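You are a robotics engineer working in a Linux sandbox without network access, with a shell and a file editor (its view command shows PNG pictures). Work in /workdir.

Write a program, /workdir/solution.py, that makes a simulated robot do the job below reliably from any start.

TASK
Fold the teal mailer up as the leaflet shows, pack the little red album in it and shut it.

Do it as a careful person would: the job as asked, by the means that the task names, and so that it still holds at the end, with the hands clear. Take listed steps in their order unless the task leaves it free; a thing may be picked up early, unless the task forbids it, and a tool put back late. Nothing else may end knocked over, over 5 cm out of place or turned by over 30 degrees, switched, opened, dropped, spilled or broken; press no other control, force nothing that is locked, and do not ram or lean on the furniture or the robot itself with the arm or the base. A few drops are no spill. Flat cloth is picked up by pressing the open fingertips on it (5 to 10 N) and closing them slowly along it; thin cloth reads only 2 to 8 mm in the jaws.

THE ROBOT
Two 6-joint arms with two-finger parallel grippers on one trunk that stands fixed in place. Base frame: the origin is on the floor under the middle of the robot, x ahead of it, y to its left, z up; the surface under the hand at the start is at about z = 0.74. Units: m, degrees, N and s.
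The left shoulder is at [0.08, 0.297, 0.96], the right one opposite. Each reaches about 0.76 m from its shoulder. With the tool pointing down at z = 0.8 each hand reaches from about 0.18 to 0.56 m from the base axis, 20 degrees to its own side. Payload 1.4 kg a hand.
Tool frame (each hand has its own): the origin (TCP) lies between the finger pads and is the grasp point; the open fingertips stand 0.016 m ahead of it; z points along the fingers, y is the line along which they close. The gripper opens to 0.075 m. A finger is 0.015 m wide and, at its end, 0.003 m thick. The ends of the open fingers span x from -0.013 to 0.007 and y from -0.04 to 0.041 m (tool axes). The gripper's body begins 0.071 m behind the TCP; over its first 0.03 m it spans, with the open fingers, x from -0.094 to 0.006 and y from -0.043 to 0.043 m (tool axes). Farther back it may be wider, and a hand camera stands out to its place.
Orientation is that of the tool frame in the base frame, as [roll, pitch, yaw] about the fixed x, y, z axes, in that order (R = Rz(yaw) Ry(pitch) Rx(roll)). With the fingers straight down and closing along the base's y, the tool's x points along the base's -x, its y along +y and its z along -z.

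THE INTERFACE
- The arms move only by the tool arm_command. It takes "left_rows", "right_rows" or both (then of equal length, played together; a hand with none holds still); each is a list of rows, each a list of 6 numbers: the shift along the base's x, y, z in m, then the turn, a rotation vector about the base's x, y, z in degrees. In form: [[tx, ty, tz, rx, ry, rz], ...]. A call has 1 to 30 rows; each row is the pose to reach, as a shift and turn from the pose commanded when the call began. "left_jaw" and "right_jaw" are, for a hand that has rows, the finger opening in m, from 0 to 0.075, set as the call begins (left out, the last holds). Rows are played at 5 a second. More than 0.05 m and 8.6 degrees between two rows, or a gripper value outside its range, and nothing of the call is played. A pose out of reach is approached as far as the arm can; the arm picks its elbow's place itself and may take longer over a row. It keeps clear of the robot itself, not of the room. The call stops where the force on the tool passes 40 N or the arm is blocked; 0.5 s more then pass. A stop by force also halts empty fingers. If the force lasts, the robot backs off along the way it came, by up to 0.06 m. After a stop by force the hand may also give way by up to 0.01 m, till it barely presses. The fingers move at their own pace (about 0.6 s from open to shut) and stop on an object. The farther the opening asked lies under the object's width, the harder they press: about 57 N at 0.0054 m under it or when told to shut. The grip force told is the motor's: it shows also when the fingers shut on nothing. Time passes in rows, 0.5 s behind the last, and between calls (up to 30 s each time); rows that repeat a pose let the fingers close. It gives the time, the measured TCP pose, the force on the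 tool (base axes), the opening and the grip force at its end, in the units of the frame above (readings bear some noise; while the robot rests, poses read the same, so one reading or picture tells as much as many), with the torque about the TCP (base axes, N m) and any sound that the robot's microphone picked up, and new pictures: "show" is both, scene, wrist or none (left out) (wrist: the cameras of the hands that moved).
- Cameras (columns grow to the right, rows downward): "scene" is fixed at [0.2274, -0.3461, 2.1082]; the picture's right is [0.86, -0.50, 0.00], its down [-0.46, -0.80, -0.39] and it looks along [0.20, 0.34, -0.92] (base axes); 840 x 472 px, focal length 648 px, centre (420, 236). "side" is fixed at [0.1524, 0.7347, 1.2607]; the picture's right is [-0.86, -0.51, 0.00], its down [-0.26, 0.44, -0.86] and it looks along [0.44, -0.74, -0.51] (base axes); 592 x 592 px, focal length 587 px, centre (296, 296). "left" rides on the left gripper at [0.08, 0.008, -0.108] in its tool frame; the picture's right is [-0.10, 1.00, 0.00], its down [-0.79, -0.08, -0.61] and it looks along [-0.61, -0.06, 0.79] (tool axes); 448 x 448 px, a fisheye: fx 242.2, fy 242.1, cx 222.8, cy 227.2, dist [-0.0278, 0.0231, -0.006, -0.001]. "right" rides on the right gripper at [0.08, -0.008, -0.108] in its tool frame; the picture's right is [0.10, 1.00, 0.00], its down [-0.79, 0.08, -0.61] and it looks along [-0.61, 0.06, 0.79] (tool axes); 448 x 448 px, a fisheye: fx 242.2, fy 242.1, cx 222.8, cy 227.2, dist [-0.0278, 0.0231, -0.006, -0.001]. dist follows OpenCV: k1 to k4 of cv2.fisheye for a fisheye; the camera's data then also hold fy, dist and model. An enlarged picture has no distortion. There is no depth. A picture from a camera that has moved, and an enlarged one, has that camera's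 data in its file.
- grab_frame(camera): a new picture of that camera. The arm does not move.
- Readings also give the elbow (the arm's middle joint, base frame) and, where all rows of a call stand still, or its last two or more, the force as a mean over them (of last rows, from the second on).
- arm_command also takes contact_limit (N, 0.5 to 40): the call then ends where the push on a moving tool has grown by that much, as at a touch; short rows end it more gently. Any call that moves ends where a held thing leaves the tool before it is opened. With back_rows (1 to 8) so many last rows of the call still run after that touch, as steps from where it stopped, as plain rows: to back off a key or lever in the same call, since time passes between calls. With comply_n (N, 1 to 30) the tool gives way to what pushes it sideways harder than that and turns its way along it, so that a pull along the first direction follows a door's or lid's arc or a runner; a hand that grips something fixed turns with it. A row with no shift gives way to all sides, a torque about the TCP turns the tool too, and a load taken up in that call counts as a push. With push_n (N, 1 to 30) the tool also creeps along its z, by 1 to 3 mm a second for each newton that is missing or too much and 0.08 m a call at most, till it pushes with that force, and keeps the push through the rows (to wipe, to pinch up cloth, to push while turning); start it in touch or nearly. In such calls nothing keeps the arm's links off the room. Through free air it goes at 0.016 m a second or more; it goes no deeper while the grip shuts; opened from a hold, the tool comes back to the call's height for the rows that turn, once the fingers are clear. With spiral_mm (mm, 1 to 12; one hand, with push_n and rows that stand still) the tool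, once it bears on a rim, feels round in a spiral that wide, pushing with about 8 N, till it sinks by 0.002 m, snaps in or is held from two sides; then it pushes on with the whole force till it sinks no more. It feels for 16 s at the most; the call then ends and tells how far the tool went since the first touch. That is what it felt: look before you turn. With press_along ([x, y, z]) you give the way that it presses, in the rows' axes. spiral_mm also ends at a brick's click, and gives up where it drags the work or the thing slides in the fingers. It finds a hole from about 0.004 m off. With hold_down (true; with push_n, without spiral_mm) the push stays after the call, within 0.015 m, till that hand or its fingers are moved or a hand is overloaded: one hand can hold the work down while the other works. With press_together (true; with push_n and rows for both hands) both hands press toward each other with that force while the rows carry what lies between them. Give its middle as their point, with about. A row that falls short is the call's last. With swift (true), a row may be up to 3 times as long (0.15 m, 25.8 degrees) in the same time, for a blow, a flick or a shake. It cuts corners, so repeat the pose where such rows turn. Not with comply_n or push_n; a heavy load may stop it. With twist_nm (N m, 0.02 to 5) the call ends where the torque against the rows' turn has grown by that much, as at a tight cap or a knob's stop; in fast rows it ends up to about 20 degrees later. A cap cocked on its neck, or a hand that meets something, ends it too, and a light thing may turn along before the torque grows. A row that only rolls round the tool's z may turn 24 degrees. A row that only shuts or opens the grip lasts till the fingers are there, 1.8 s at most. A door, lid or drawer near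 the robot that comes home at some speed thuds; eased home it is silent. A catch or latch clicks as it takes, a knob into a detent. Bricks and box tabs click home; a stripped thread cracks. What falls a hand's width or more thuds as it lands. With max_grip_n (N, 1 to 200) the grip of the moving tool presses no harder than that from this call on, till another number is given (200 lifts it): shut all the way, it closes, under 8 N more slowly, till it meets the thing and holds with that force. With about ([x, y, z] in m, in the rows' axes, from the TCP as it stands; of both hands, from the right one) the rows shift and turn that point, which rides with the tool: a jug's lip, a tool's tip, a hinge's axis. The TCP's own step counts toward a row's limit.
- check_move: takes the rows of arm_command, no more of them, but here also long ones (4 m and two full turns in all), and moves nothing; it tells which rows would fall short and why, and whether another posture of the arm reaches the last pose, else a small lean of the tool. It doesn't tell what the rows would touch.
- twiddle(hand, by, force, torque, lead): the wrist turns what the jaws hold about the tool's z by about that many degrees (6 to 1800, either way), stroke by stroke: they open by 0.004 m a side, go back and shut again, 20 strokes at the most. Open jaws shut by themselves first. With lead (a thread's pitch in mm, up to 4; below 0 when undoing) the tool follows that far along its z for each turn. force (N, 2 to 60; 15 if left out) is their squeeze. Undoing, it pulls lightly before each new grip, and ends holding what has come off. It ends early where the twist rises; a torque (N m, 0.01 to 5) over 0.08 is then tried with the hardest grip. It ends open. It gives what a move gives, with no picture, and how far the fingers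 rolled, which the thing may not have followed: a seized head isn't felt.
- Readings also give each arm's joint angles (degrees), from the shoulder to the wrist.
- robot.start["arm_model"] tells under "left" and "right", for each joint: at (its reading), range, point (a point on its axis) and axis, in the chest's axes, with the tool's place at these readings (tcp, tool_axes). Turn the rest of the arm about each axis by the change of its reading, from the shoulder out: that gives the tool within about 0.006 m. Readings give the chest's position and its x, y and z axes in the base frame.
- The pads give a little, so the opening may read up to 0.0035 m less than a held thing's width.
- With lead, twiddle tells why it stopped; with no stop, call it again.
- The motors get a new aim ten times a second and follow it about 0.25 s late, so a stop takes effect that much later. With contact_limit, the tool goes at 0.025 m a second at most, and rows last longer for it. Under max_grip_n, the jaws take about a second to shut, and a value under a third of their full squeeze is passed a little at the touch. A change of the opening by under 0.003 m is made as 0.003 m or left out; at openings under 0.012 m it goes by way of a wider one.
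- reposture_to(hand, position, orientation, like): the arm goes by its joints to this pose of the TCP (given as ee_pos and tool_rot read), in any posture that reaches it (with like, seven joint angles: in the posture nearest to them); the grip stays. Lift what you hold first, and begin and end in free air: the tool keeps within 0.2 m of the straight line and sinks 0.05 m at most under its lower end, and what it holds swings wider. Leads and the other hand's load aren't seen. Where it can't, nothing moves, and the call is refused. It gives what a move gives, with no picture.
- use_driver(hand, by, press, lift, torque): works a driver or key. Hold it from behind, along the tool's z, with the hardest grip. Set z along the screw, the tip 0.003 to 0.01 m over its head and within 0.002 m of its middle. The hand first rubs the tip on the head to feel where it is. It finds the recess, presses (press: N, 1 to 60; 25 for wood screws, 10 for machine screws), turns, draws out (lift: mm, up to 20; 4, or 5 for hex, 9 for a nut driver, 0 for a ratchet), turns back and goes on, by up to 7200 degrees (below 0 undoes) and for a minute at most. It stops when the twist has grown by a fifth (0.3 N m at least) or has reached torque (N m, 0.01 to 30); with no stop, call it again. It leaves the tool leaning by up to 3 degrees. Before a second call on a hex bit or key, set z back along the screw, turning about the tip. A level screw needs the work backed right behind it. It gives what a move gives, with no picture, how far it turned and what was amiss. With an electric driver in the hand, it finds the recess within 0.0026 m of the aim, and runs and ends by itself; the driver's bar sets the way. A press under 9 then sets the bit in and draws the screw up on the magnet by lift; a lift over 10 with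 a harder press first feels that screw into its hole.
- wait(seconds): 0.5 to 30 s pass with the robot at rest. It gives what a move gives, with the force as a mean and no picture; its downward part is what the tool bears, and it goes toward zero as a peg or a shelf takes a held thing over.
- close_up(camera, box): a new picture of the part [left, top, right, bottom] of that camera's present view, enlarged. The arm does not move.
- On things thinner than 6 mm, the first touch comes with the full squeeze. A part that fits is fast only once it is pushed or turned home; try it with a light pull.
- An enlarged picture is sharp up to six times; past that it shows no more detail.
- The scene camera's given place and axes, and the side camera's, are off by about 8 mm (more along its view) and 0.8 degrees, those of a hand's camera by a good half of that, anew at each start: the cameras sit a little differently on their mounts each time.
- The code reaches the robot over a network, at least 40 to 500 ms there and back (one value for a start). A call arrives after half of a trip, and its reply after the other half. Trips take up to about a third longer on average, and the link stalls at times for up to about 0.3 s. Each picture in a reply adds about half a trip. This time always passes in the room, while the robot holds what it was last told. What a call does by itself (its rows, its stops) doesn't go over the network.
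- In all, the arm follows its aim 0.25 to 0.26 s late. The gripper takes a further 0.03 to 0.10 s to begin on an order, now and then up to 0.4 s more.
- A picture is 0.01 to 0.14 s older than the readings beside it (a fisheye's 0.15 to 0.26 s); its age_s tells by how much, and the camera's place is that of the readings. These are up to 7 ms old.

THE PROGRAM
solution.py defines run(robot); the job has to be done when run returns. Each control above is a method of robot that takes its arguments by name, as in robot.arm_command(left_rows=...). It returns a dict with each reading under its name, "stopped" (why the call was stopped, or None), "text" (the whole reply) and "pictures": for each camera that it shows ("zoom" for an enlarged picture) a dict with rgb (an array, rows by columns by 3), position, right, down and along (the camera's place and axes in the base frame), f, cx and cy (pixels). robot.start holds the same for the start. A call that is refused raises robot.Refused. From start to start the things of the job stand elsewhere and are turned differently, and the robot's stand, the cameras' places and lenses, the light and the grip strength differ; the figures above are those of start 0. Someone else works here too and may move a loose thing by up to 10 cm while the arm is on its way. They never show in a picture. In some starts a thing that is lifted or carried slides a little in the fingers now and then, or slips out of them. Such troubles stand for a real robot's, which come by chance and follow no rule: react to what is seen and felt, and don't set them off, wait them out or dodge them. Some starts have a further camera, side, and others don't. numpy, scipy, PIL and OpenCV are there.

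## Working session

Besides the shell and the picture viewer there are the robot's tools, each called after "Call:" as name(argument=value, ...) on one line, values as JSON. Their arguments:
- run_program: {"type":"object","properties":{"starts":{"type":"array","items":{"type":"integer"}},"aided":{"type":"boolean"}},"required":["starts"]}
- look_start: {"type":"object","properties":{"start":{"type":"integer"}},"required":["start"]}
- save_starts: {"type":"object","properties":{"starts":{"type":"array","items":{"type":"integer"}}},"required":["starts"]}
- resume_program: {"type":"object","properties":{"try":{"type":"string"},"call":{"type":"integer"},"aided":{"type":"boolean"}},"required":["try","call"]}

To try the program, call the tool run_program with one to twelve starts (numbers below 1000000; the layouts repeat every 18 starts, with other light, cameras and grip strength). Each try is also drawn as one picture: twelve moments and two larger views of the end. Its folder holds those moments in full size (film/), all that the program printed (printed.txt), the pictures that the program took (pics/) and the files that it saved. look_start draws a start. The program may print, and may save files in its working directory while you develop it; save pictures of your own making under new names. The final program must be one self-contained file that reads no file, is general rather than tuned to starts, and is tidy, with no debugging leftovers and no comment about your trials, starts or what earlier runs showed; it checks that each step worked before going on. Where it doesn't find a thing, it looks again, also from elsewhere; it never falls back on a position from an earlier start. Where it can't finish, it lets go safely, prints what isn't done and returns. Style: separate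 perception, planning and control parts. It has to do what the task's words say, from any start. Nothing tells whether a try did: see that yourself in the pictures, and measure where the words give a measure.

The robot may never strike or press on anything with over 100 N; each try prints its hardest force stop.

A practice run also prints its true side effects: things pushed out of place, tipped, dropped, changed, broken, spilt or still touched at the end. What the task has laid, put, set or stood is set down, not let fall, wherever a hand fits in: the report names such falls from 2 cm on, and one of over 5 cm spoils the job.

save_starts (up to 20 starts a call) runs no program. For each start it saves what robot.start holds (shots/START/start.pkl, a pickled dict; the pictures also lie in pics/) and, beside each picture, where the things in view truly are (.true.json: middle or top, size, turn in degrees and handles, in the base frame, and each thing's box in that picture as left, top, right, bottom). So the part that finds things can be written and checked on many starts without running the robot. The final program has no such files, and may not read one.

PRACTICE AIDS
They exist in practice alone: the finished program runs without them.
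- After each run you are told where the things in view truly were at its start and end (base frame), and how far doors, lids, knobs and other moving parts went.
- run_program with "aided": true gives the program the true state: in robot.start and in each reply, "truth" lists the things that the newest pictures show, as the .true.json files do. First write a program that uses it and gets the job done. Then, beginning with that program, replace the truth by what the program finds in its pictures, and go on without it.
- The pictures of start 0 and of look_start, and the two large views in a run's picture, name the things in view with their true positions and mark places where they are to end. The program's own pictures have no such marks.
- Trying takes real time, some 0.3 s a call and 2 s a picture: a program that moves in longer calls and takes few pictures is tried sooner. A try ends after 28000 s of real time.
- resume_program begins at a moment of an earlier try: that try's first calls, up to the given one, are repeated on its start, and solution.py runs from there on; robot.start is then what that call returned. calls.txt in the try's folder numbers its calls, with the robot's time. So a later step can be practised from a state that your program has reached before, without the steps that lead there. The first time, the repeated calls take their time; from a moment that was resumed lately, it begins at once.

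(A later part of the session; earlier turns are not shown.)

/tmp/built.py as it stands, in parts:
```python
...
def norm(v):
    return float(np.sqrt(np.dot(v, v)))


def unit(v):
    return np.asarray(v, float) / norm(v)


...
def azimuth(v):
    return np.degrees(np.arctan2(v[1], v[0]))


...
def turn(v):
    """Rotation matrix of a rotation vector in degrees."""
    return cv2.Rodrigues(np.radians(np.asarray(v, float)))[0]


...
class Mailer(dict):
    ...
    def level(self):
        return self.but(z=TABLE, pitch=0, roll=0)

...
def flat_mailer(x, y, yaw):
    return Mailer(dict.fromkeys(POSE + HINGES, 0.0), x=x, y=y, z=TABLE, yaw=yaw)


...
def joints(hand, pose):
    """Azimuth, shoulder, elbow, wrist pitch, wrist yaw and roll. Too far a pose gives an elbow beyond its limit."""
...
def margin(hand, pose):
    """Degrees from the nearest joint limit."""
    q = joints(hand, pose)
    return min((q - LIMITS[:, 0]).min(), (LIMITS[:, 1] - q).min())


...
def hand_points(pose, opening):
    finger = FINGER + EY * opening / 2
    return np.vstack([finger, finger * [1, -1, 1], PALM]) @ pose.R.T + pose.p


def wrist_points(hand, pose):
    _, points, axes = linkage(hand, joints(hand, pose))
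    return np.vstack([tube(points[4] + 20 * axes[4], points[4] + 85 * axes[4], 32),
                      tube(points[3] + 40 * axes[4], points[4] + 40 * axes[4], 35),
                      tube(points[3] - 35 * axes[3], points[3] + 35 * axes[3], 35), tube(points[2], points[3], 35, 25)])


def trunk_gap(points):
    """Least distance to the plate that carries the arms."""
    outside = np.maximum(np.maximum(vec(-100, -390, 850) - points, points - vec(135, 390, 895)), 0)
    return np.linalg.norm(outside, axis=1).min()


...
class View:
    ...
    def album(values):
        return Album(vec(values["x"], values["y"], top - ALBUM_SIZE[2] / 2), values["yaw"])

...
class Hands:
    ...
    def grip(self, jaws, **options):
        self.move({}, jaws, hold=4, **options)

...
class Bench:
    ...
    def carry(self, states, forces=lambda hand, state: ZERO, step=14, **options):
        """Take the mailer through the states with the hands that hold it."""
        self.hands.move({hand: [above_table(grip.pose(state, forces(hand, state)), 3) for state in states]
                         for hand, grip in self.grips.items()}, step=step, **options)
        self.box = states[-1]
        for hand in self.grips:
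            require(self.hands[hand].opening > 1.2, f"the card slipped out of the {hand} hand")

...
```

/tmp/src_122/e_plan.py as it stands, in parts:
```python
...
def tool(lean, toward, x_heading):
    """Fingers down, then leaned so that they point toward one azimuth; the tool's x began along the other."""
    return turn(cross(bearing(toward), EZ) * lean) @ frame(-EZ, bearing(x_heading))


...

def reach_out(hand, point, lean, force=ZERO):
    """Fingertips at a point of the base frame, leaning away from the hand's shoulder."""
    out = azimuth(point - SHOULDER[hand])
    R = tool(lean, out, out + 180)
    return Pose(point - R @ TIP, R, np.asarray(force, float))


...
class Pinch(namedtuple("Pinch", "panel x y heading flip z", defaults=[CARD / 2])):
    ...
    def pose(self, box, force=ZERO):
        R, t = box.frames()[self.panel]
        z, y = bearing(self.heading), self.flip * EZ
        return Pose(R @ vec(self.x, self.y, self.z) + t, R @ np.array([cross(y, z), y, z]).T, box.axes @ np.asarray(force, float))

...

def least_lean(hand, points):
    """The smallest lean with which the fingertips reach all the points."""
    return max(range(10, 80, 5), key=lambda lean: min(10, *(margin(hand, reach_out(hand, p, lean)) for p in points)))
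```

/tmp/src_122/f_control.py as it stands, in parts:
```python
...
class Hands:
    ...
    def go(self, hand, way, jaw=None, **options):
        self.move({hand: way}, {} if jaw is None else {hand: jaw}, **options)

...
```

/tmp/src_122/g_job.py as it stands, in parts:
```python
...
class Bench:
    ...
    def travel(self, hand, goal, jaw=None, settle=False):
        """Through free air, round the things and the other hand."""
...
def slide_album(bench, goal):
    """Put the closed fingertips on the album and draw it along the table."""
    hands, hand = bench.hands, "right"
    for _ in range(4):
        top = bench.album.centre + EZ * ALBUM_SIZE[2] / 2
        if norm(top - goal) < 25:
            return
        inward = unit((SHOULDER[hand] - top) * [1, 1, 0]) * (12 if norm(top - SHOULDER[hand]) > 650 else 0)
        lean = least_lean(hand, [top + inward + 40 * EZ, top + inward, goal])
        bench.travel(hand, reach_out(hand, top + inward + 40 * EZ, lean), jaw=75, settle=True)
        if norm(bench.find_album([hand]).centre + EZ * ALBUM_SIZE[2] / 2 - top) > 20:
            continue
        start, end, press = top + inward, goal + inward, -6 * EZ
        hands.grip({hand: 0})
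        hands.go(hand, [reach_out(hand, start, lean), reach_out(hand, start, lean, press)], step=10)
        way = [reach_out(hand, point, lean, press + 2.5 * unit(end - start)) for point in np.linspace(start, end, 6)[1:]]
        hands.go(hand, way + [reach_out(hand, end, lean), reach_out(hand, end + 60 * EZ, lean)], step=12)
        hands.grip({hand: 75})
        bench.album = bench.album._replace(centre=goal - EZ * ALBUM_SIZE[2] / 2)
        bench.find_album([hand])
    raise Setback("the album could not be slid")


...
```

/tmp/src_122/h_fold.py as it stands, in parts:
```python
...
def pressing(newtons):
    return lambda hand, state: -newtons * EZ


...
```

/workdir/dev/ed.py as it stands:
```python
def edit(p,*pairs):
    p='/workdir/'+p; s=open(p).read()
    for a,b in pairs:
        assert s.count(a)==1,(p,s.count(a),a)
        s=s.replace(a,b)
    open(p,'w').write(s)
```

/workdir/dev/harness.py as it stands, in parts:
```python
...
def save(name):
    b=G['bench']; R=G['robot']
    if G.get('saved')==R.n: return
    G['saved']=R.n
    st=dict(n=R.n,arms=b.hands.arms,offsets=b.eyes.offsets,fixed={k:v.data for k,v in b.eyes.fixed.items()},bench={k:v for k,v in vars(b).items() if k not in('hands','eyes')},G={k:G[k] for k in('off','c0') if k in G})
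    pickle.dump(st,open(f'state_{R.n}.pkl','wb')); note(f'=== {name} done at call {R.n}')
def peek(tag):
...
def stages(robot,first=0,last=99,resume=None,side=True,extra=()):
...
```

```bash
cd /workdir && python - <<'E'
import sys; sys.path.insert(0,'dev')
from ed import edit
edit('src/e_plan.py',
('''def reach_out(hand, point, lean, force=ZERO):
    """Fingertips at a point of the base frame, leaning away from the hand's shoulder."""
    out = azimuth(point - SHOULDER[hand])
    R = tool(lean, out, out + 180)''','''def reach_out(hand, point, lean, force=ZERO, roll=0):
    """Fingertips at a point of the base frame, leaning away from the hand's shoulder."""
    out = azimuth(point - SHOULDER[hand])
    R = tool(lean, out, out + 180 + roll)'''),
('''def least_lean(hand, points):
    """The smallest lean with which the fingertips reach all the points."""
    return max(range(10, 80, 5), key=lambda lean: min(10, *(margin(hand, reach_out(hand, p, lean)) for p in points)))''',
'''def least_lean(hand, points):
    """The smallest lean, and a roll, with which the fingertips reach all the points while the rest stays well off the table."""
    def room(pose):
        body = np.vstack([PALM @ pose.R.T + pose.p, wrist_points(hand, pose)])
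        return min(12, margin(hand, pose), (body[:, 2].min() - TABLE - 15) / 2)

    lean, roll = max(((lean, roll) for roll in (0, 90) for lean in range(10, 70, 5)),
                     key=lambda choice: min(room(reach_out(hand, point, choice[0], roll=choice[1])) for point in points))
    return lambda point, force=ZERO: reach_out(hand, point, lean, force, roll)


def near_corner(album, hand):
    """From the middle of the album's cover to the spot on it that the hand reaches best."""
    axes, half = turn(album.yaw * EZ), vec(*ALBUM_SIZE[:2], 30) / 2 - 15
    return axes @ np.clip(unit(SHOULDER[hand] - album.centre) @ axes * 32, -half, half)'''))
edit('src/g_job.py',
('''        inward = unit((SHOULDER[hand] - top) * [1, 1, 0]) * (12 if norm(top - SHOULDER[hand]) > 650 else 0)
        lean = least_lean(hand, [top + inward + 40 * EZ, top + inward, goal])
        bench.travel(hand, reach_out(hand, top + inward + 40 * EZ, lean), jaw=75, settle=True)
''','''        inward = near_corner(bench.album, hand) if norm(top - SHOULDER[hand]) > 650 else ZERO
        start, end, press = top + inward, goal + inward, -6 * EZ
        touch = least_lean(hand, [start + 40 * EZ, start, end])
        bench.travel(hand, touch(start + 40 * EZ), jaw=75, settle=True)
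'''),
('''        start, end, press = top + inward, goal + inward, -6 * EZ
        hands.grip({hand: 0})
        hands.go(hand, [reach_out(hand, start, lean), reach_out(hand, start, lean, press)], step=10)
        way = [reach_out(hand, point, lean, press + 2.5 * unit(end - start)) for point in np.linspace(start, end, 6)[1:]]
        hands.go(hand, way + [reach_out(hand, end, lean), reach_out(hand, end + 60 * EZ, lean)], step=12)
''','''        hands.grip({hand: 0})
        hands.go(hand, [touch(start), touch(start, press)], step=10)
        way = [touch(point, press + 2.5 * unit(end - start)) for point in np.linspace(start, end, 6)[1:]]
        hands.go(hand, way + [touch(end), touch(end + 60 * EZ)], step=12)
'''))
E
grep -n "def album_corners" -A8 src/*.py; grep -n "ALBUM_SIZE =" src/*.py; cat src/h_fold.py
```

```text
src/b_mailer.py:143:def album_corners(album):
src/b_mailer.py-144-    """The four upper corners, then the four lower ones."""
src/b_mailer.py-145-    signs = np.array([(x, y, z) for z in (1, -1) for x, y in ((1, 1), (-1, 1), (-1, -1), (1, -1))])
src/b_mailer.py-146-    return (signs * ALBUM_SIZE / 2) @ turn(EZ * album.yaw).T + album.centre
src/b_mailer.py:139:ALBUM_SIZE = vec(56, 90, 22)
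from g_job import *

FRONT_GRIP = Pinch("front", 46, -88, 123, -1)
WALL_GRIP = Pinch("left outer", -135, -8, 45, -1, 4.85)
BACK_CREASE = vec(0, 59, CARD / 2)


def pressing(newtons):
    return lambda hand, state: -newtons * EZ


def placed(box, x, y, yaw, **angles):
    return box.level().but(x=x, y=y, yaw=yaw, **angles)


def raised(box, angle, **angles):
    """The base raised about its back crease."""
    return box.tipped(BACK_CREASE, pitch=-angle).but(**angles)


def flap_height(box):
    return box.spot("left inner", -204.5, 0)[2]


def pry_up_flap(bench, push):
    """Lift the end of the left flap by the friction of a finger pad, while the other hand holds the base down."""
    hands, opening = bench.hands, 40
    bench.travel("left", at(bench.box, (-216, 0, 30), tool(12, 0, -90), pad(opening)), jaw=opening, settle=True)
    bench.confirm()
    bench.hold_down("right", vec(-30, 0, CARD), tool(40, 190, 280), 13)
    box = bench.look().level()

    def finger(x, z, inward=0, down=0):
        return at(box, (x, 0, z), tool(12, 0, -90), pad(opening), (inward, 0, -down))

    hands["left"].contact = pad(opening)
    hands.go("left", finger(-216, 15))
    hands.settle("left")
    hands.go("left", [finger(-214, 0), finger(-214, 0, 0, 9)], step=10)
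    z = bench.fingertip("left", pad(opening))[2]
    hands.go("left", finger(-204, z, push, 9), step=4)
    hands.go("left", [finger(-204, z, push, 1), finger(-204, z + 4, push)], rows=11)
    x = bench.fingertip("left", pad(opening))[0]
    hands.go("left", [finger(x + 58 * (1 - cos(a)), z + 60 * sin(a), push * cos(a), push * sin(a)) for a in (15, 30, 45, 55, 65)],
             step=4, hold=6)
    hands.go("left", [finger(x + 33, z + 58), finger(x + 20, z + 66), finger(-235, 60)], step=10)
    hands["left"].contact = TIP
    bench.box = box.but({"left top": 15})


def pinch_flap(bench):
    """Get a finger under the left flap and take it by its faces."""
    hands = bench.hands
    for push in (6, 6, 7, 7, 8, 8):
        if flap_height(bench.box) < 14:
            pry_up_flap(bench, push)
            hands.go("left", at(bench.box, (-230, 0, 40), tool(52, 0, -90), pad(40)), swing=8)
            bench.look(left_top=12)
            note('   flap', flap_height(bench.box))
    require(flap_height(bench.box) >= 14, "the side flap did not come up")
    box, R = bench.box.level(), tool(52, 0, -90)
    hands.go("left", [at(box, (x, 0, z), R, pad(40)) for x, z in ((-222, 25), (-214, 5), (-200, 5), (-178, 6))], step=10)
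    hands.go("left", at(box, (-173, 0, 18), R, pad(3)), 0, rows=3, hold=4)
    require(hands["left"].opening > 1.2, "the side flap was missed")


def take_front_wall(bench):
    """Lift the blank by its left flap, so that the right hand can take the front wall in the air."""
    hands = bench.hands
    pinch_flap(bench)
    box = bench.box.level()
    bench.lift_off("right", 30)
    R = turn(40 * EX) @ tool(35, 180, 0)
    grasp = drawn_back(at(box, (35, -78, 72), R), 7)
    hands.go("right", [at(box, (120, -60, 110), tool(40, 150, 0)), drawn_back(grasp, 50)], 70)
    hands.go("left", at(box, (-172, 0, 96), turn(-20 * EX) @ tool(55, 0, -90)), step=12)
    bench.box = box.but(z=TABLE + 45, pitch=-12, roll=8, lid=3, back=5)
    bench.look(x=10, y=10, z=15, yaw=5, pitch=8, roll=8, left_top=10, left_outer=10, back=8, lid=8, right_outer=8)
    hands.go("right", grasp, step=12)
    bench.close_on({"right": FRONT_GRIP})
    bench.release("left", 40)
    bench.box = box.but(front=55)
    bench.carry([bench.box], pressing(2))
    bench.look(x=12, y=12, yaw=6, left_top=8, front=6)
    grips()


def hold_front_wall(bench):
    """Take the front wall again if the right hand has lost it."""
    if "right" in bench.grips:
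        return

    def grasp(back):
        box = bench.box.level()
        steep = FRONT_GRIP.pose(box.but(front=max(70, box["front"])))
        return above_table(drawn_back(FRONT_GRIP.pose(box), back)._replace(R=steep.R), 50)

    bench.travel("right", grasp(55), jaw=50, settle=True)
    bench.confirm()
    bench.hands.go("right", grasp(0), step=10)
    bench.close_on({"right": FRONT_GRIP})
    bench.carry([bench.box.level().but(front=max(60, bench.box["front"]))], pressing(2))
    bench.look(x=10, y=10, yaw=6, front=6)


def crease_back_wall(bench):
    """Raise the base against the back wall that is held down, so that the lid stands off the table afterwards."""
    box = placed(bench.box, 372, 40, -85)
    bench.carry([box, raised(box, 25, front=28, back=25)])
    bench.look(x=8, y=8, z=5, yaw=4, pitch=6, back=6)
    flat = bench.box.tipped(BACK_CREASE, pitch=0, roll=0).level().but(back=0)
    R = flat.axes @ tool(30, -35, 175)
    bench.hold_down("left", bench.box.own(flat.origin + flat.axes @ vec(-75, 88, CARD)), bench.box.axes.T @ R, 13)
    bench.carry([raised(flat, angle, front=front, back=angle) for angle, front in ((50, 28), (70, 25), (78, 22))], hold=20)
    bench.carry([raised(flat, angle, front=front, back=angle) for angle, front in ((60, 25), (42, 28))], hold=0)
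    bench.lift_off("left", 80)
    bench.carry([raised(flat, angle, front=front, back=35) for angle, front in ((20, 35), (0, 50))])
    bench.rest("left")
    bench.look(x=8, y=8, yaw=4, back=12, lid=4)
    require(bench.box["back"] > 20, "the back wall's crease did not give")


def fold_front_wall(bench):
    bench.carry([bench.box.level().but(front=75), placed(bench.box, 360, 50, -100, front=90)], pressing(2))
    box = bench.look(x=8, y=8, yaw=4, front=5).level()
    bench.hold_down("left", vec(-65, 10, CARD), tool(35, 0, -90), 12)
    bench.carry([box.but(front=angle) for angle in (110, 128, 142)], pressing(2))
    bench.hands.wait(15)
    bench.carry([box.but(front=angle) for angle in (130, 105, 78)], hold=0)
    bench.lift_off("left", 80)
    bench.carry(bench.toward(placed(bench.box, 350, 30, -55, front=76)))
    bench.look(x=10, y=10, yaw=5, pitch=3, back=8, front=5)
    grips()


def fold_back_wall(bench):
    """Take the lid by its left wing and bend the back wall far over, raising the base to meet it."""
    hands, grip = bench.hands, Pinch("left wing", -103, 181, -35, -1)
    bench.travel("left", drawn_back(grip.pose(bench.box), 60), jaw=70)
    bench.look(back=4, lid=4)
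    hands.go("left", grip.pose(bench.box), step=12)
    hands.settle("left")
    bench.close_on({"left": grip})
    bench.look(back=4, lid=4)
    grips()
    box = placed(bench.box, 350, 30, -80, front=76, back=90, lid=0).but({"left wing": 0})

    def forces(hand, state):
        share = state["pitch"] / -43
        if hand == "right":
            return share * vec(0, 3.5, 3.3)
        return turn(state["back"] * EX) @ vec(0, -3, np.interp(state["back"], (40, 90, 158), (0, 1.2, 5.5)))

    over = [raised(box, 43 * t, front=76 - 38 * t, back=90 + 68 * t, lid=-4 * t) for t in (0.25, 0.5, 0.75, 1)]
    bench.carry(bench.toward(box) + over, forces)
    say('over','left'); say('over','right'); peek('back over')
    hands.wait(20)
    bench.carry([raised(box, 43 * t, front=80 - 42 * t, back=94 + 62 * t) for t in (0.75, 0.5, 0.25, 0)])
    bench.release("left", 70)
    bench.box = bench.box.but(back=85)
    bench.carry([placed(bench.box, 370, 30, -92, front=82)], pressing(5))
    bench.look(x=8, y=8, yaw=4, back=10, lid=6, front=5)
    require(bench.box["back"] > 65, "the back wall did not stay up")


def fold_ear(bench, hand, wall, end):
    """Push an ear round, well past square, with the closed fingertips."""
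    hands, ear, k, s = bench.hands, f"{hand} {wall} ear", SIDE[hand], 1 if wall == "back" else -1
    box = bench.box
    if box[ear] > 65:
        return

    def finger(angle, radius=38, up=0, push=0):
        round_by = 0.3 * np.clip(angle, 0, 140)
        R = hand_tool(hand, 50, 180 - round_by, 270 - round_by) if wall == "back" else hand_tool(hand, 50, 180, 0)
        point = box.but({ear: angle}).spot(ear, k * (90 + radius), s * 84)
        return at(box, point + up * EZ, R, force=push * vec(-k * sin(angle), -s * cos(angle), 0))

    bench.travel(hand, finger(-25, 80, 30), jaw=0, settle=True)
    box = bench.look()
    hands.go(hand, [finger(-25, 72, 5), finger(-30, 47)], hold=0)
    hands.go(hand, [finger(angle, push=1.5 * angle / end) for angle in np.linspace(0, end, 8)], step=12)
    hands.wait(10)
    hands.go(hand, [finger(100), finger(65), finger(50, 60, 10), finger(40, 90, 40)], step=15)
    bench.box = box.but({ear: 75})
    bench.look(**{ear: 20, "back": 10})
    require(bench.box[ear] > 55, f"the {ear} did not stay in")


def fold_left_ears(bench):
    fold_ear(bench, "left", "front", 128)
    fold_ear(bench, "left", "back", 148)


def right_back_wall(bench, hand):
    """Push the sagging lid upright from behind its wing."""
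    for attempt in range(3):
        if bench.box["back"] > 78:
            return
        box, k, R = bench.box, SIDE[hand], hand_tool(hand, 55, 180, 270)
        _, y, z = box.spot(f"{hand} wing", k * 108, 170)
        bench.travel(hand, at(box, (k * 165, y + 30, z - 10), R), jaw=0)
        bench.hands.go(hand, at(box, (k * 106, y + 30, z - 10), R), hold=0)
        bench.hands.go(hand, at(box, (k * 106, 54 - 6 * attempt, 108), R, force=-EY), step=10, hold=10)
        peek('nudged')
        bench.hands.go(hand, [at(box, (k * x, 110, 105), R) for x in (106, 170)], step=12)
        bench.box = box.but(back=78)
        bench.look(back=12)


def over_side(hand, box, out, z, lean, opening=0, force=(0, 0), y=-12):
    """Jaws across a side wall; out and z place the end of the inner finger."""
    k, R = SIDE[hand], turn(20 * EX) @ hand_tool(hand, lean, 180, -90)
    return at(box, (k * out, y, z), R, pad(-np.sign(k * R[0, 1]) * opening), (k * force[0], 0, force[1]))


def side_creases(hand):
    return [f"{hand} {name}" for name in ("outer", "top", "inner", "front ear", "back ear")]


def raise_side_wall(bench, hand):
    """Tip the mailer so that the side flap leaves the table, get the fingers under it, and stand it up."""
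    hands, k = bench.hands, SIDE[hand]
    outer, top, inner, *ears = side_creases(hand)
    box = bench.box.level()

    def raising(*angles):
        return [over_side(hand, box, 93 + 85 * cos(a), 1.5 + 85 * sin(a), 50) for a in angles]

    bench.travel(hand, over_side(hand, box, 232, 45, 50), jaw=0)
    bench.carry([box.tipped(vec(-k * 93, 0, 0), roll=-k * 9)])
    hands.go(hand, [over_side(hand, box, 230, 10, 50), over_side(hand, box, 172, 14, 50)] + raising(20), step=12, hold=0)
    bench.carry([box.but(front=88)], pressing(4), hold=0)
    hands.go(hand, raising(35), step=12)
    bench.box = bench.box.but({outer: 23, top: box[top] + 12, inner: 6})
    box = bench.look(**{outer: 10, top: 10}).level()
    require(box[outer] > 12, "the finger did not get under the side flap")
    hands.go(hand, raising(55, 75, 88), step=12)
    bench.box = box.but({outer: 76, **dict.fromkeys(ears, 88)})
    box = bench.look(**{outer: 8, top: 8}).level()
    for out, z, opening in ((92, 82, 30), (90, 84, 52)):
        hands.go(hand, over_side(hand, box, out, z, 45, opening), opening, rows=2)


def raise_creased_wall(bench, hand):
    """Stand up a wall that was rolled before and has sprung open."""
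    bench.travel(hand, over_side(hand, bench.box.level(), 112, 112, 55, 70), jaw=70, settle=True)
    box = bench.confirm().level()
    bench.carry([box.but(front=90)], pressing(4))
    bench.hands.go(hand, over_side(hand, box, 85, 95, 55, 70), step=8)


def wall_is_rolled(box, hand):
    return box[f"{hand} outer"] > 78 and box[f"{hand} top"] + box[f"{hand} inner"] > 150


def tabs_clicked(bench, hand):
    """After the click, the creases of that side count as square for good."""
    if "click" in bench.hands.heard:
        bench.box = bench.box.but(dict.fromkeys(side_creases(hand), 90))
        bench.locked.update(side_creases(hand))
    return f"{hand} outer" in bench.locked


def roll_inner_wall(bench, hand):
    """Roll the inner wall down over the ears, squeeze it against them and draw its tabs down into their slots."""
    hands, box = bench.hands, bench.box.level()

    def finger(*place, **more):
        return over_side(hand, box, *place, **more)

    hands.go(hand, [finger(64, 79, 42, 52, (-1, -1)), finger(52, 56, 25, 52, (-1, -2))], 52, step=8)
    peek('over')
    hands.go(hand, finger(55, 38, 15, 45, (0, -2)), 45, step=8)
    peek('mid')
    hands.go(hand, [finger(55, 20, 0, 42, (0, -1)), finger(55, 15, -3, 42)], 42, step=8, hold=3)
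    say('down', hand); peek('down')
    hands.go(hand, finger(88, 17, -3), 0, rows=3, hold=6)
    say('squeeze', hand); peek('squeeze')
    for grip, push in ((15, 14), (22, 20)):
        if not tabs_clicked(bench, hand):
            with suppress(Halt):
                hands.go(hand, finger(90, 16, -13, force=(0, -push)), 0, swing=4, hold=4, max_grip_n=grip)
            say('lever', hand); peek('lever')
    bench.box = box.but(dict.fromkeys(side_creases(hand), 90), front=87, back=86)
    hands.go(hand, finger(90, 17, -6), hold=0)
    hands.go(hand, finger(90, 18, -3), 35, hold=3, max_grip_n=200)
    hands.go(hand, finger(90, 72, 0), hold=0)
    hands.grip({hand: 0})
    bench.look(unless=[] if tabs_clicked(bench, hand) else [dict(zip(side_creases(hand), (52, 37, 65)))])
    require(wall_is_rolled(bench.box, hand), f"the {hand} wall sprang open")


def seat_side_wall(bench, hand):
    """Press the inner edge of the wall's top down with the fingertips."""
    hands, box = bench.hands, bench.box.level()
    for out in (88, 85, 90):
        hands.go(hand, over_side(hand, box, out, 65, 0), hold=1)
        hands.settle(hand)
        hands.go(hand, [over_side(hand, box, out, 57, 0, force=(0, -push)) for push in (0, 12)], step=8)
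        say('seat', hand); peek('seat')
        hands.go(hand, over_side(hand, box, out, 57, 0), hold=0)
    bench.lift_off(hand, 20)
    require(tabs_clicked(bench, hand), f"the {hand} wall's tabs did not click home")
    bench.look()


def fold_side_wall(bench, hand):
    if wall_is_rolled(bench.box, hand):
        bench.travel(hand, over_side(hand, bench.box.level(), 90, 80, 0), jaw=0)
        bench.confirm()
    else:
        bench.hands.heard = ""
        right_back_wall(bench, hand)
        (raise_side_wall if bench.box[f"{hand} inner"] < 35 else raise_creased_wall)(bench, hand)
        mark('raise')
        roll_inner_wall(bench, hand)
    seat_side_wall(bench, hand)


def fold_left_wall(bench):
    fold_side_wall(bench, "left")


def hold_left_wall(bench):
    """Hand the mailer over to the left hand, unless that holds it already."""
    if "left" in bench.grips:
        return
    if "right" in bench.grips:
        bench.carry([placed(bench.box, 390, 30, -85)], pressing(2))
    bench.travel("left", shifted(WALL_GRIP.pose(bench.box), 50 * EZ), jaw=40, settle=True)
    bench.hands.go("left", WALL_GRIP.pose(bench.confirm()), step=12)
    bench.close_on({"left": WALL_GRIP}, (6, 12))
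    if "right" in bench.grips:
        bench.release("right", 30, 65)
    bench.carry(bench.toward(placed(bench.box, 390, 30, -85)), pressing(2))
    bench.carry([bench.box], pressing(8))
    bench.look(x=8, y=8, yaw=4)


def fold_right_ears(bench):
    fold_ear(bench, "right", "front", 122)
    fold_ear(bench, "right", "back", 135)


def fold_right_wall(bench):
    fold_side_wall(bench, "right")
```

```bash
cd /workdir && python - <<'E'
import sys; sys.path.insert(0,'dev')
from ed import edit
edit('src/h_fold.py',
('''    bench.carry([box.but(front=88)], pressing(4), hold=0)''','''    bench.carry([box.but(front=90)], pressing(4), hold=0)'''),
('''    """Press the inner edge of the wall's top down with the fingertips."""
    hands, box = bench.hands, bench.box.level()
''','''    """Press the inner edge of the wall's top down with the fingertips, with the front wall and its ears square."""
    hands, box = bench.hands, bench.box.level()
    bench.carry([box.but(front=95)], pressing(4), hold=0)
    bench.box = box
'''))
E
grep "===" runs/122_start114/notes.txt | tr '\n' ';' | sed 's/=== //g;s/ done at call//g'; echo; sed -n 52,75p runs/122_start114/notes.txt | cut -c1-200; grep -n "===" runs/122_start103/notes.txt | tr '\n' ';' | sed 's/=== //g;s/ done at call//g'
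cat > solution.py <<'E'
import sys; sys.path.insert(0,'/workdir/dev')
from harness import *
def run(robot): stages(robot,8,9,resume=('122_start114',417))
E
```

```text
calibrate 62;lay_out 83;take_front_wall 151;crease_back_wall 168;fold_front_wall 184;fold_back_wall 206;fold_left_ears 237;raise 262;fold_left_wall 306;hold_left_wall 323;fold_right_ears 353;raise 369;fold_right_wall 409;set_mailer_aside 417;recover 434;recover 451;recover 469;recover 528;
  [271] lever l [-91 -10  16] e=[-1  3  1] F=[-4  0 16] w=14.6
  [272] peek lever:  lo=90 lt=77 lfe=90 li=103 lbe=90 f=86 b=83
  [273] lever l [-90 -10  15] e=[-1  2  0] F=[-5  1 20] w=14.6
  [274] peek lever:  lo=90 lt=78 lfe=90 li=103 lbe=90 f=86 b=84
  [282] look [380  29] -93 z-0 p-0 r-0 n634 b10 | dxy=[2 0] dyaw=0 tilt=0 lo=90 lt=74(+17) lfe=90 li=105(-15) lbe=90 f=86 b=84
   ! 286 ['heard: click, click']
  [286] seat l [-88 -15  55] e=[ 0 -2 -2] F=[-1 -1 15] w=0.0
  [287] peek seat:  lo=90 lt=81 lfe=90 li=98 lbe=90 f=86 b=88
  [292] seat l [-85 -18  53] e=[ 0 -5 -4] F=[ 0  1 13] w=0.0
  [293] peek seat:  lo=90 lt=82 lfe=90 li=97 lbe=90 f=87 b=88
  [299] seat l [-92 -16  55] e=[-2 -3 -3] F=[ 0  0 15] w=0.0
  [300] peek seat:  lo=90 lt=82 lfe=90 li=97 lbe=90 f=87 b=88
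  [306] look [380  29] -93 z0 p0 r0 n589 b10 | dxy=[2 1] dyaw=0 tilt=0 lt=82(+8) li=97(-7) f=87 b=88 lw=1(+3)
=== fold_left_wall done at call 306
  [313] look [389  31] -85 z1 p1 r-0 n590 b7 | dxy=[1 0] dyaw=0 tilt=1 lt=82(+8) li=97(-7) f=88 b=88
  [323] look [390  30] -85 z-1 p0 r0 n740 b13 | dxy=[2 0] dyaw=0 tilt=0 lt=82(+8) li=98(-8) f=88 b=88
=== hold_left_wall done at call 323
  [331] look [390  30] -85 z-1 p0 r0 n746 b14 | dxy=[ 3 -1] dyaw=0 tilt=0 lt=82(+8) li=98(-8) f=88 b=88
  [339] look [390  30] -85 z-0 p0 r0 n648 b15 | dxy=[1 0] dyaw=-0 tilt=0 lt=82(+8) li=98(-8) f=89 rfe=78(+3)
  [345] look [390  31] -85 z0 p-0 r0 n634 b13 | dxy=[1 0] dyaw=-0 tilt=0 lt=82(+8) li=98(-8) f=89 b=88
  [353] look [390  30] -85 z-0 p0 r0 n872 b12 | dxy=[1 0] dyaw=-0 tilt=0 lt=82(+8) li=98(-8) f=89 rfe=78(+3) rbe=80
=== fold_right_ears done at call 353
  [362] look [392  25] -86 z2 p1 r-1 n828 b16 | dxy=[2 0] dyaw=1 tilt=2 lt=82(+8) li=98(-8) f=88 b=88 ro=26 rfe=79 rbe=80 rt=12(+3) ri=11(-4)
  [367] look [392  26] -85 z2 p0 r-1 n786 b14 | dxy=[1 0] dyaw=1 tilt=1 lt=82(+8) li=98(-8) f=88 ro=80 rfe=88 rbe=89 rt=6(+3) ri=5
2:calibrate 63;13:lay_out 109;21:recover 148;24:lay_out 153;28:take_front_wall 171;31:crease_back_wall 188;35:fold_front_wall 204;43:fold_back_wall 229;48:fold_left_ears 261;53:raise 286;71:fold_left_wall 323;74:hold_left_wall 342;79:fold_right_ears 372;82:raise 388;100:fold_right_wall 427;102:set_mailer_aside 435;118:pack_album 497;128:fold_wings 524;135:lower_lid 557;141:bend_tuck 576;177:overfold_tuck 610;209:enter_tuck 644;214:press_lid 664;
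```

Call:
resume_program(try="122_start114", call=417, aided=true)

```text
start 114: the program ran to its end; ended at 758 s after 50 calls; force stops 0; side effects: none; picture: runs/124_start114/film.png
truly, at the start (base frame, m): teal mailer middle [0.409, 0.111, 0.741], turned -58.0 degrees; little red album middle [0.742, -0.103, 0.751], turned 19.0 degrees; teal mailer inside top [0.413, 0.113, 0.743], turned -58.0 degrees; teal mailer left outer wall middle [0.347, 0.213, 0.741], turned to -0.0 degrees (shut 90.0, open 0.0); teal mailer left wall top middle [0.331, 0.239, 0.741], turned to 0.0 degrees (shut 90.0, open 0.0); teal mailer left front ear middle [0.277, 0.166, 0.741], turned to -0.0 degrees (shut 90.0, open 0.0); teal mailer left inner wall middle [0.316, 0.264, 0.741], turned to 0.0 degrees (shut 90.0, open 0.0); teal mailer left back ear middle [0.421, 0.254, 0.741], turned to 0.0 degrees (shut 90.0, open 0.0); teal mailer front wall middle [0.337, 0.066, 0.741], turned to 0.0 degrees (shut 90.0, open 0.0); teal mailer back wall middle [0.482, 0.156, 0.741], turned to -0.0 degrees (shut 90.0, open 0.0); teal mailer left lid wing middle [0.502, 0.287, 0.741], turned to 0.0 degrees (shut 90.0, open 0.0); teal mailer lid middle [0.554, 0.199, 0.741], turned to -0.0 degrees (shut 90.0, open 0.0); teal mailer right outer wall middle [0.472, 0.009, 0.741], turned to -0.0 degrees (shut 90.0, open 0.0); teal mailer right front ear middle [0.398, -0.032, 0.741], turned to -0.0 degrees (shut 90.0, open 0.0); teal mailer right back ear middle [0.542, 0.056, 0.741], turned to 0.0 degrees (shut 90.0, open 0.0); teal mailer right wall top middle [0.488, -0.017, 0.741], turned to 0.0 degrees (shut 90.0, open 0.0)
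truly, at the end (base frame, m): teal mailer middle [0.393, 0.084, 0.741], turned -89.0 degrees; little red album middle [0.395, 0.078, 0.754], turned 1.0 degrees; teal mailer inside top [0.397, 0.084, 0.743], turned -89.0 degrees; teal mailer lid middle [0.453, 0.085, 0.852], turned to 0.6 degrees (shut 90.0, open 0.0); teal mailer right wall top middle [0.394, -0.006, 0.795], turned to 85.4 degrees (shut 90.0, open 0.0); teal mailer right lid wing middle [0.454, -0.016, 0.853], turned to 0.7 degrees (shut 90.0, open 0.0); teal mailer tuck flap middle [0.453, 0.085, 0.932], turned to 0.9 degrees (shut 90.0, open 0.0); teal mailer right inner wall middle [0.394, -0.002, 0.769], turned to 93.8 degrees (shut 90.0, open 0.0); teal mailer right front ear middle [0.361, -0.006, 0.767], turned to 89.5 degrees (shut 90.0, open 0.0); teal mailer right outer wall middle [0.395, -0.009, 0.768], turned to 89.5 degrees (shut 90.0, open 0.0); teal mailer front wall middle [0.334, 0.083, 0.768], turned to 88.9 degrees (shut 90.0, open 0.0); teal mailer right back ear middle [0.428, -0.005, 0.767], turned to 89.5 degrees (shut 90.0, open 0.0); teal mailer back wall middle [0.453, 0.085, 0.768], turned to 89.2 degrees (shut 90.0, open 0.0); teal mailer left wall top middle [0.392, 0.174, 0.795], turned to 81.2 degrees (shut 90.0, open 0.0); teal mailer left lid wing middle [0.451, 0.186, 0.853], turned to 1.2 degrees (shut 90.0, open 0.0); teal mailer left inner wall middle [0.392, 0.171, 0.77], turned to 98.0 degrees (shut 90.0, open 0.0)
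truly, parts that move: teal mailer left outer wall turns from 90 (shut) to 0 (open) degrees: -0 at the start, -0.1 to 90.5 on the way, 89.5 at the end; teal mailer left wall top turns from 90 (shut) to 0 (open) degrees: 0 at the start, 0 to 88.4 on the way, 81.2 at the end; teal mailer left front ear turns from 90 (shut) to 0 (open) degrees: -0 at the start, -9.2 to 144.5 on the way, 89.5 at the end; teal mailer left inner wall turns from 90 (shut) to 0 (open) degrees: 0 at the start, -1.4 to 111.3 on the way, 98 at the end; teal mailer left back ear turns from 90 (shut) to 0 (open) degrees: 0 at the start, -8.8 to 154 on the way, 89.5 at the end; teal mailer front wall turns from 90 (shut) to 0 (open) degrees: 0 at the start, 0 to 139 on the way, 88.9 at the end; teal mailer back wall turns from 90 (shut) to 0 (open) degrees: -0 at the start, -0 to 92.3 on the way, 89.2 at the end; teal mailer left lid wing turns from 90 (shut) to 0 (open) degrees: 0 at the start, -4.4 to 2.5 on the way, 1.2 at the end
```

```bash
cd /workdir && cut -c1-200 runs/124_start114/notes.txt; cat > solution.py <<'E'
import sys; sys.path.insert(0,'/workdir/dev')
from harness import *
def run(robot): stages(robot,5,8,resume=('122_start114',237))
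E
sed -n 14,21p runs/122_start103/notes.txt | cut -c1-260; sed -n 130,139p runs/122_start103/calls.txt; ls runs/122_start103/pics | sed -n 85,110p | tr '\n' ' '
```

```text
=== set_mailer_aside done at call 417
  [419] album (array([734., -99., 751.]), 19) (array([-0.7,  1.3]), 0)
  [422] album (array([736., -98., 751.]), 18) (array([0.7, 2.3]), -1)
  [429] album (array([ 487., -168.,  751.]), 19) (array([-0.5, -0.1]), 0)
  [435] album (array([ 489., -167.,  751.]), 19) (array([0.8, 0.2]), 0)
  [441] album r [259  98   5] e=[ 3  0 -2] F=[ 0 -1  3] w=55.4
  [449] look [388  88] -89 z0 p0 r-0 n599 b6 | dxy=[1 0] dyaw=0 tilt=0 rt=85(+5) ri=94(-4) f=89 b=89 lt=81(+9)
  [453] above r [ 7  2 72] e=[ 1 -1 -3] F=[ 3 -1 -1] w=55.4
  [454] peek above:  rt=85 ri=94 f=89 b=89 lt=81 li=98
  [458] look [388  88] -89 z1 p0 r0 n566 b21 | dxy=[1 0] dyaw=0 tilt=0 rt=85(+5) ri=94(-4) f=89 b=89 lt=81(+9) li=98(-8)
  [459] down r [ 9  0 11] e=[ 3 -4 -1] F=[ 1 -2  7] w=55.4
  [466] look [387  88] -89 z0 p0 r-0 n624 b20 | dxy=[1 1] dyaw=0 tilt=0 rt=85(+5) ri=94(-4) f=89 b=89 lt=81(+9) li=98(-8)
  [467] album (array([387.,  82., 754.]), 1) (array([-1.1,  1.3]), 0)
   album in box (array([ 6.,  0., 14.]), np.float64(0.45530406149973146))
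=== pack_album done at call 467
  [117] look [382  74] -80 z0 p-0 r-0 n839 b5 | dxy=[0 1] dyaw=-1 tilt=0
  [123] look [382  74] -80 z-0 p-0 r-0 n737 b4 | dxy=[0 1] dyaw=-1 tilt=0
  [136] look [382  74] -80 z0 p-0 r-0 n798 b2 | dxy=[0 1] dyaw=-1 tilt=0 lt=12
   flap 14.849940707538282
   ! 138 ['stopped in row 3 (right hand): the force on the tool passed its limit at 40 N (the readings are from after the stop); the commanded pose is now the me']
SETBACK take_front_wall stopped in row 3 (right hand): the force on the tool passed its limit at 40 N (the readings are from after the stop); the commanded pose is now the measured one
  [148] look [382  73] -80 z-0 p0 r-0 n861 b2 | dxy=[0 0] dyaw=0 tilt=0 lt=14(-6) li=1(+8) ro=0(+5) ri=0(-7)
=== recover done at call 148
130 236.9 s arm_command
131 239.9 s arm_command
132 242.0 s arm_command
133 242.1 s close_up
134 242.4 s close_up
135 242.7 s grab_frame
136 242.9 s grab_frame
137 246.6 s arm_command
138 247.7 s arm_command
139 249.4 s arm_command
087_right.json 087_right.png 093_zoom.json 093_zoom.png 094_right.json 094_right.png 098_zoom.json 098_zoom.png 099_zoom.json 099_zoom.png 100_left.json 100_left.png 101_right.json 101_right.png 109_zoom.json 109_zoom.png 110_zoom.json 110_zoom.png 111_zoom.json 111_zoom.png 112_zoom.json 112_zoom.png 113_zoom.json 113_zoom.png 117_zoom.json 117_zoom.png 
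```

Call:
resume_program(try="122_start114", call=237, aided=true)

```text
start 114: the program ran to its end; ended at 683 s after 173 calls; force stops 0; side effects: swap box left side is still touched; swap box left inner is still touched; picture: runs/125_start114/film.png
truly, at the start (base frame, m): teal mailer middle [0.409, 0.111, 0.741], turned -58.0 degrees; little red album middle [0.742, -0.103, 0.751], turned 19.0 degrees; teal mailer inside top [0.413, 0.113, 0.743], turned -58.0 degrees; teal mailer left outer wall middle [0.347, 0.213, 0.741], turned to -0.0 degrees (shut 90.0, open 0.0); teal mailer left wall top middle [0.331, 0.239, 0.741], turned to 0.0 degrees (shut 90.0, open 0.0); teal mailer left front ear middle [0.277, 0.166, 0.741], turned to -0.0 degrees (shut 90.0, open 0.0); teal mailer left inner wall middle [0.316, 0.264, 0.741], turned to 0.0 degrees (shut 90.0, open 0.0); teal mailer left back ear middle [0.421, 0.254, 0.741], turned to 0.0 degrees (shut 90.0, open 0.0); teal mailer front wall middle [0.337, 0.066, 0.741], turned to 0.0 degrees (shut 90.0, open 0.0); teal mailer back wall middle [0.482, 0.156, 0.741], turned to -0.0 degrees (shut 90.0, open 0.0); teal mailer left lid wing middle [0.502, 0.287, 0.741], turned to 0.0 degrees (shut 90.0, open 0.0); teal mailer lid middle [0.554, 0.199, 0.741], turned to -0.0 degrees (shut 90.0, open 0.0); teal mailer right outer wall middle [0.472, 0.009, 0.741], turned to -0.0 degrees (shut 90.0, open 0.0); teal mailer right front ear middle [0.398, -0.032, 0.741], turned to -0.0 degrees (shut 90.0, open 0.0); teal mailer right back ear middle [0.542, 0.056, 0.741], turned to 0.0 degrees (shut 90.0, open 0.0); teal mailer right wall top middle [0.488, -0.017, 0.741], turned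 to 0.0 degrees (shut 90.0, open 0.0)
truly, at the end (base frame, m): teal mailer middle [0.402, 0.027, 0.741], turned -84.0 degrees; little red album middle [0.742, -0.103, 0.751], turned 19.0 degrees; teal mailer inside top [0.406, 0.027, 0.743], turned -84.0 degrees; teal mailer left wall top middle [0.393, 0.116, 0.795], turned to 85.1 degrees (shut 90.0, open 0.0); teal mailer left inner wall middle [0.393, 0.113, 0.769], turned to 95.4 degrees (shut 90.0, open 0.0); teal mailer left outer wall middle [0.393, 0.119, 0.768], turned to 90.4 degrees (shut 90.0, open 0.0); teal mailer left front ear middle [0.36, 0.113, 0.767], turned to 89.8 degrees (shut 90.0, open 0.0); teal mailer left back ear middle [0.426, 0.12, 0.767], turned to 89.8 degrees (shut 90.0, open 0.0); teal mailer right wall top middle [0.411, -0.063, 0.795], turned to 89.4 degrees (shut 90.0, open 0.0); teal mailer right inner wall middle [0.411, -0.059, 0.769], turned to 89.9 degrees (shut 90.0, open 0.0); teal mailer right front ear middle [0.378, -0.066, 0.767], turned to 89.5 degrees (shut 90.0, open 0.0); teal mailer right outer wall middle [0.411, -0.066, 0.768], turned to 89.5 degrees (shut 90.0, open 0.0); teal mailer right lid wing middle [0.472, -0.068, 0.853], turned to 0.7 degrees (shut 90.0, open 0.0); teal mailer right back ear middle [0.444, -0.06, 0.767], turned to 89.5 degrees (shut 90.0, open 0.0); teal mailer left lid wing middle [0.451, 0.133, 0.853], turned to 1.2 degrees (shut 90.0, open 0.0); teal mailer front wall middle [0.343, 0.021, 0.768], turned to 89.2 degrees (shut 90.0, open 0.0)
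truly, parts that move: teal mailer left outer wall turns from 90 (shut) to 0 (open) degrees: -0 at the start, -0.1 to 90.5 on the way, 90.4 at the end; teal mailer left wall top turns from 90 (shut) to 0 (open) degrees: 0 at the start, 0 to 85.6 on the way, 85.1 at the end; teal mailer left front ear turns from 90 (shut) to 0 (open) degrees: -0 at the start, -9.2 to 144.5 on the way, 89.8 at the end; teal mailer left inner wall turns from 90 (shut) to 0 (open) degrees: 0 at the start, -1.4 to 111.6 on the way, 95.4 at the end; teal mailer left back ear turns from 90 (shut) to 0 (open) degrees: 0 at the start, -8.8 to 154 on the way, 89.8 at the end; teal mailer front wall turns from 90 (shut) to 0 (open) degrees: 0 at the start, 0 to 139 on the way, 89.2 at the end; teal mailer back wall turns from 90 (shut) to 0 (open) degrees: -0 at the start, -0 to 92.3 on the way, 87.9 at the end; teal mailer left lid wing turns from 90 (shut) to 0 (open) degrees: 0 at the start, -4.4 to 2.2 on the way, 1.2 at the end
```

```bash
cd /workdir && grep -E "peek|click|!|SETB" runs/125_start114/notes.txt | cut -c1-150; cat > dev/t10.py <<'E'
import sys,pickle; sys.path.insert(0,'/workdir/src')
from j_run import *
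box=flat_mailer(382,74,-80)
r=at(box,vec(-30,0,CARD),tool(40,190,280))
R_=np.vstack([hand_points(r,0),wrist_points('right',r)])
for x,z in ((-230,40),(-222,25),(-214,5),(-200,5),(-178,6)):
    l=at(box,(x,0,z),tool(52,0,-90),pad(40)); L=np.vstack([hand_points(l,40),wrist_points('left',l)])
    print(x,z,cKDTree(L).query(R_)[0].min().round(),'left low',(L[:,2].min()-TABLE).round())
P=hand_points(r,0); far=np.linalg.norm(P-r.p,axis=1)>55
print('right low',P[far,2].min()-TABLE,wrist_points('right',r)[:,2].min()-TABLE,joints('right',r).round(),trunk_gap(R_))
E
python dev/t10.py; for r in runs/*/notes.txt; do grep -H "passed its limit" $r | grep -v SETBACK | grep -v GAVE | cut -c1-110; done | tail -20
```

```text
  [241] peek nudged: tilt=7 f=89 lt=22 lbe=92 lfe=86 b=92
  [264] peek over:  f=89 li=13 lt=73 lo=90 lbe=96 lfe=90 b=82
  [266] peek mid:  f=89 li=37 lt=78 lo=90 lbe=96 lfe=90 b=82
  [268] peek down:  f=89 li=54 lt=85 lo=90 lbe=93 lfe=90 b=84
  [270] peek squeeze:  f=88 li=112 lt=68 lo=90 lbe=90 lfe=90 b=83
  [272] peek lever:  f=89 li=104 lt=76 lo=90 lbe=90 lfe=90 b=83
  [274] peek lever:  f=89 li=104 lt=77 lo=90 lbe=90 lfe=90 b=83
   ! 286 ['heard: click, click']
  [287] peek seat:  f=92 li=97 lt=84 lo=90 lbe=90 lfe=90 b=88
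  [293] peek seat:  f=92 li=95 lt=85 lo=90 lbe=90 lfe=90 b=88
  [299] peek seat:  f=92 li=94 lt=85 lo=90 lbe=90 lfe=90 b=88
  [371] peek over:  rfe=90 f=88 li=95 lt=85 ro=90 rt=78 ri=9 rbe=90
  [373] peek mid:  rfe=90 f=88 li=95 lt=85 ro=90 rt=99 ri=14 rbe=90
  [375] peek down:  rfe=90 f=88 li=95 lt=85 ro=90 rt=100 ri=34 rbe=90 b=88
  [377] peek squeeze:  rfe=90 f=87 li=95 lt=85 ro=90 rt=71 ri=109 rbe=90
   ! 378 ['heard: click, click']
  [379] peek lever:  rfe=90 f=88 li=95 lt=85 ro=90 rt=80 ri=100 rbe=90
  [392] peek seat:  f=89 li=95 lt=85 rt=83 ri=96
  [399] peek seat:  f=89 li=95 lt=85
  [404] peek seat:  f=89 li=95 lt=85
-230 40 184.0 left low 38.0
-222 25 171.0 left low 23.0
-214 5 158.0 left low 3.0
-200 5 145.0 left low 3.0
-178 6 124.0 left low 4.0
right low 30.995534198860696 116.84141402957061 [38. 65. 66. 34. 38. 23.] 168.06902691185007
runs/012_start12/notes.txt:   ! 10 ['stops so far: 1, the hardest at 40 N', 'stopped in row 10 (left hand): th
runs/019_start12/notes.txt:   ! 44 ['stops so far: 1, the hardest at 40 N', 'stopped in row 6 (left hand): the
runs/029_start14/notes.txt:   ! 20 ['stopped in row 7 (left hand): the force on the tool passed its limit at 4
runs/029_start14/notes.txt:[20] ramp l [-203.8   -4.4   -0.2] e=[0. 0. 0.] F=[ 0. -1.  0.] w=40.0 stopped in r
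runs/052_start14/notes.txt:   ! 260 ["stopped in row 6 (right hand): the force on the tool passed its limit at
runs/083_start14/notes.txt:   ! 275 ['stopped in row 3 (left hand): the force on the tool passed its limit at 
runs/097_start4/notes.txt:   ! 152 ['stopped in row 9 (right hand): the force on the tool passed its limit at 
runs/100_start3/notes.txt:stop stopped in row 11 (right hand): the force on the tool passed its limit at 44 N 
runs/100_start3/notes.txt:stop stopped in row 11 (right hand): the force on the tool passed its limit at 44 N 
runs/102_start12/notes.txt:   ! 4 ['stopped in row 7 (left hand): the force on the tool passed its limit at 51
runs/103_start12/notes.txt:   ! 10 ['stopped in row 7 (left hand): the force on the tool passed its limit at 4
runs/122_start103/notes.txt:   ! 138 ['stopped in row 3 (right hand): the force on the tool passed its limit a
runs/122_start114/notes.txt:   ! 462 ['stopped in row 4 (right hand): the force on the tool passed its limit a
runs/122_start114/notes.txt:   ! 554 ['stopped in row 5 (right hand): the force on the tool passed its limit a
```

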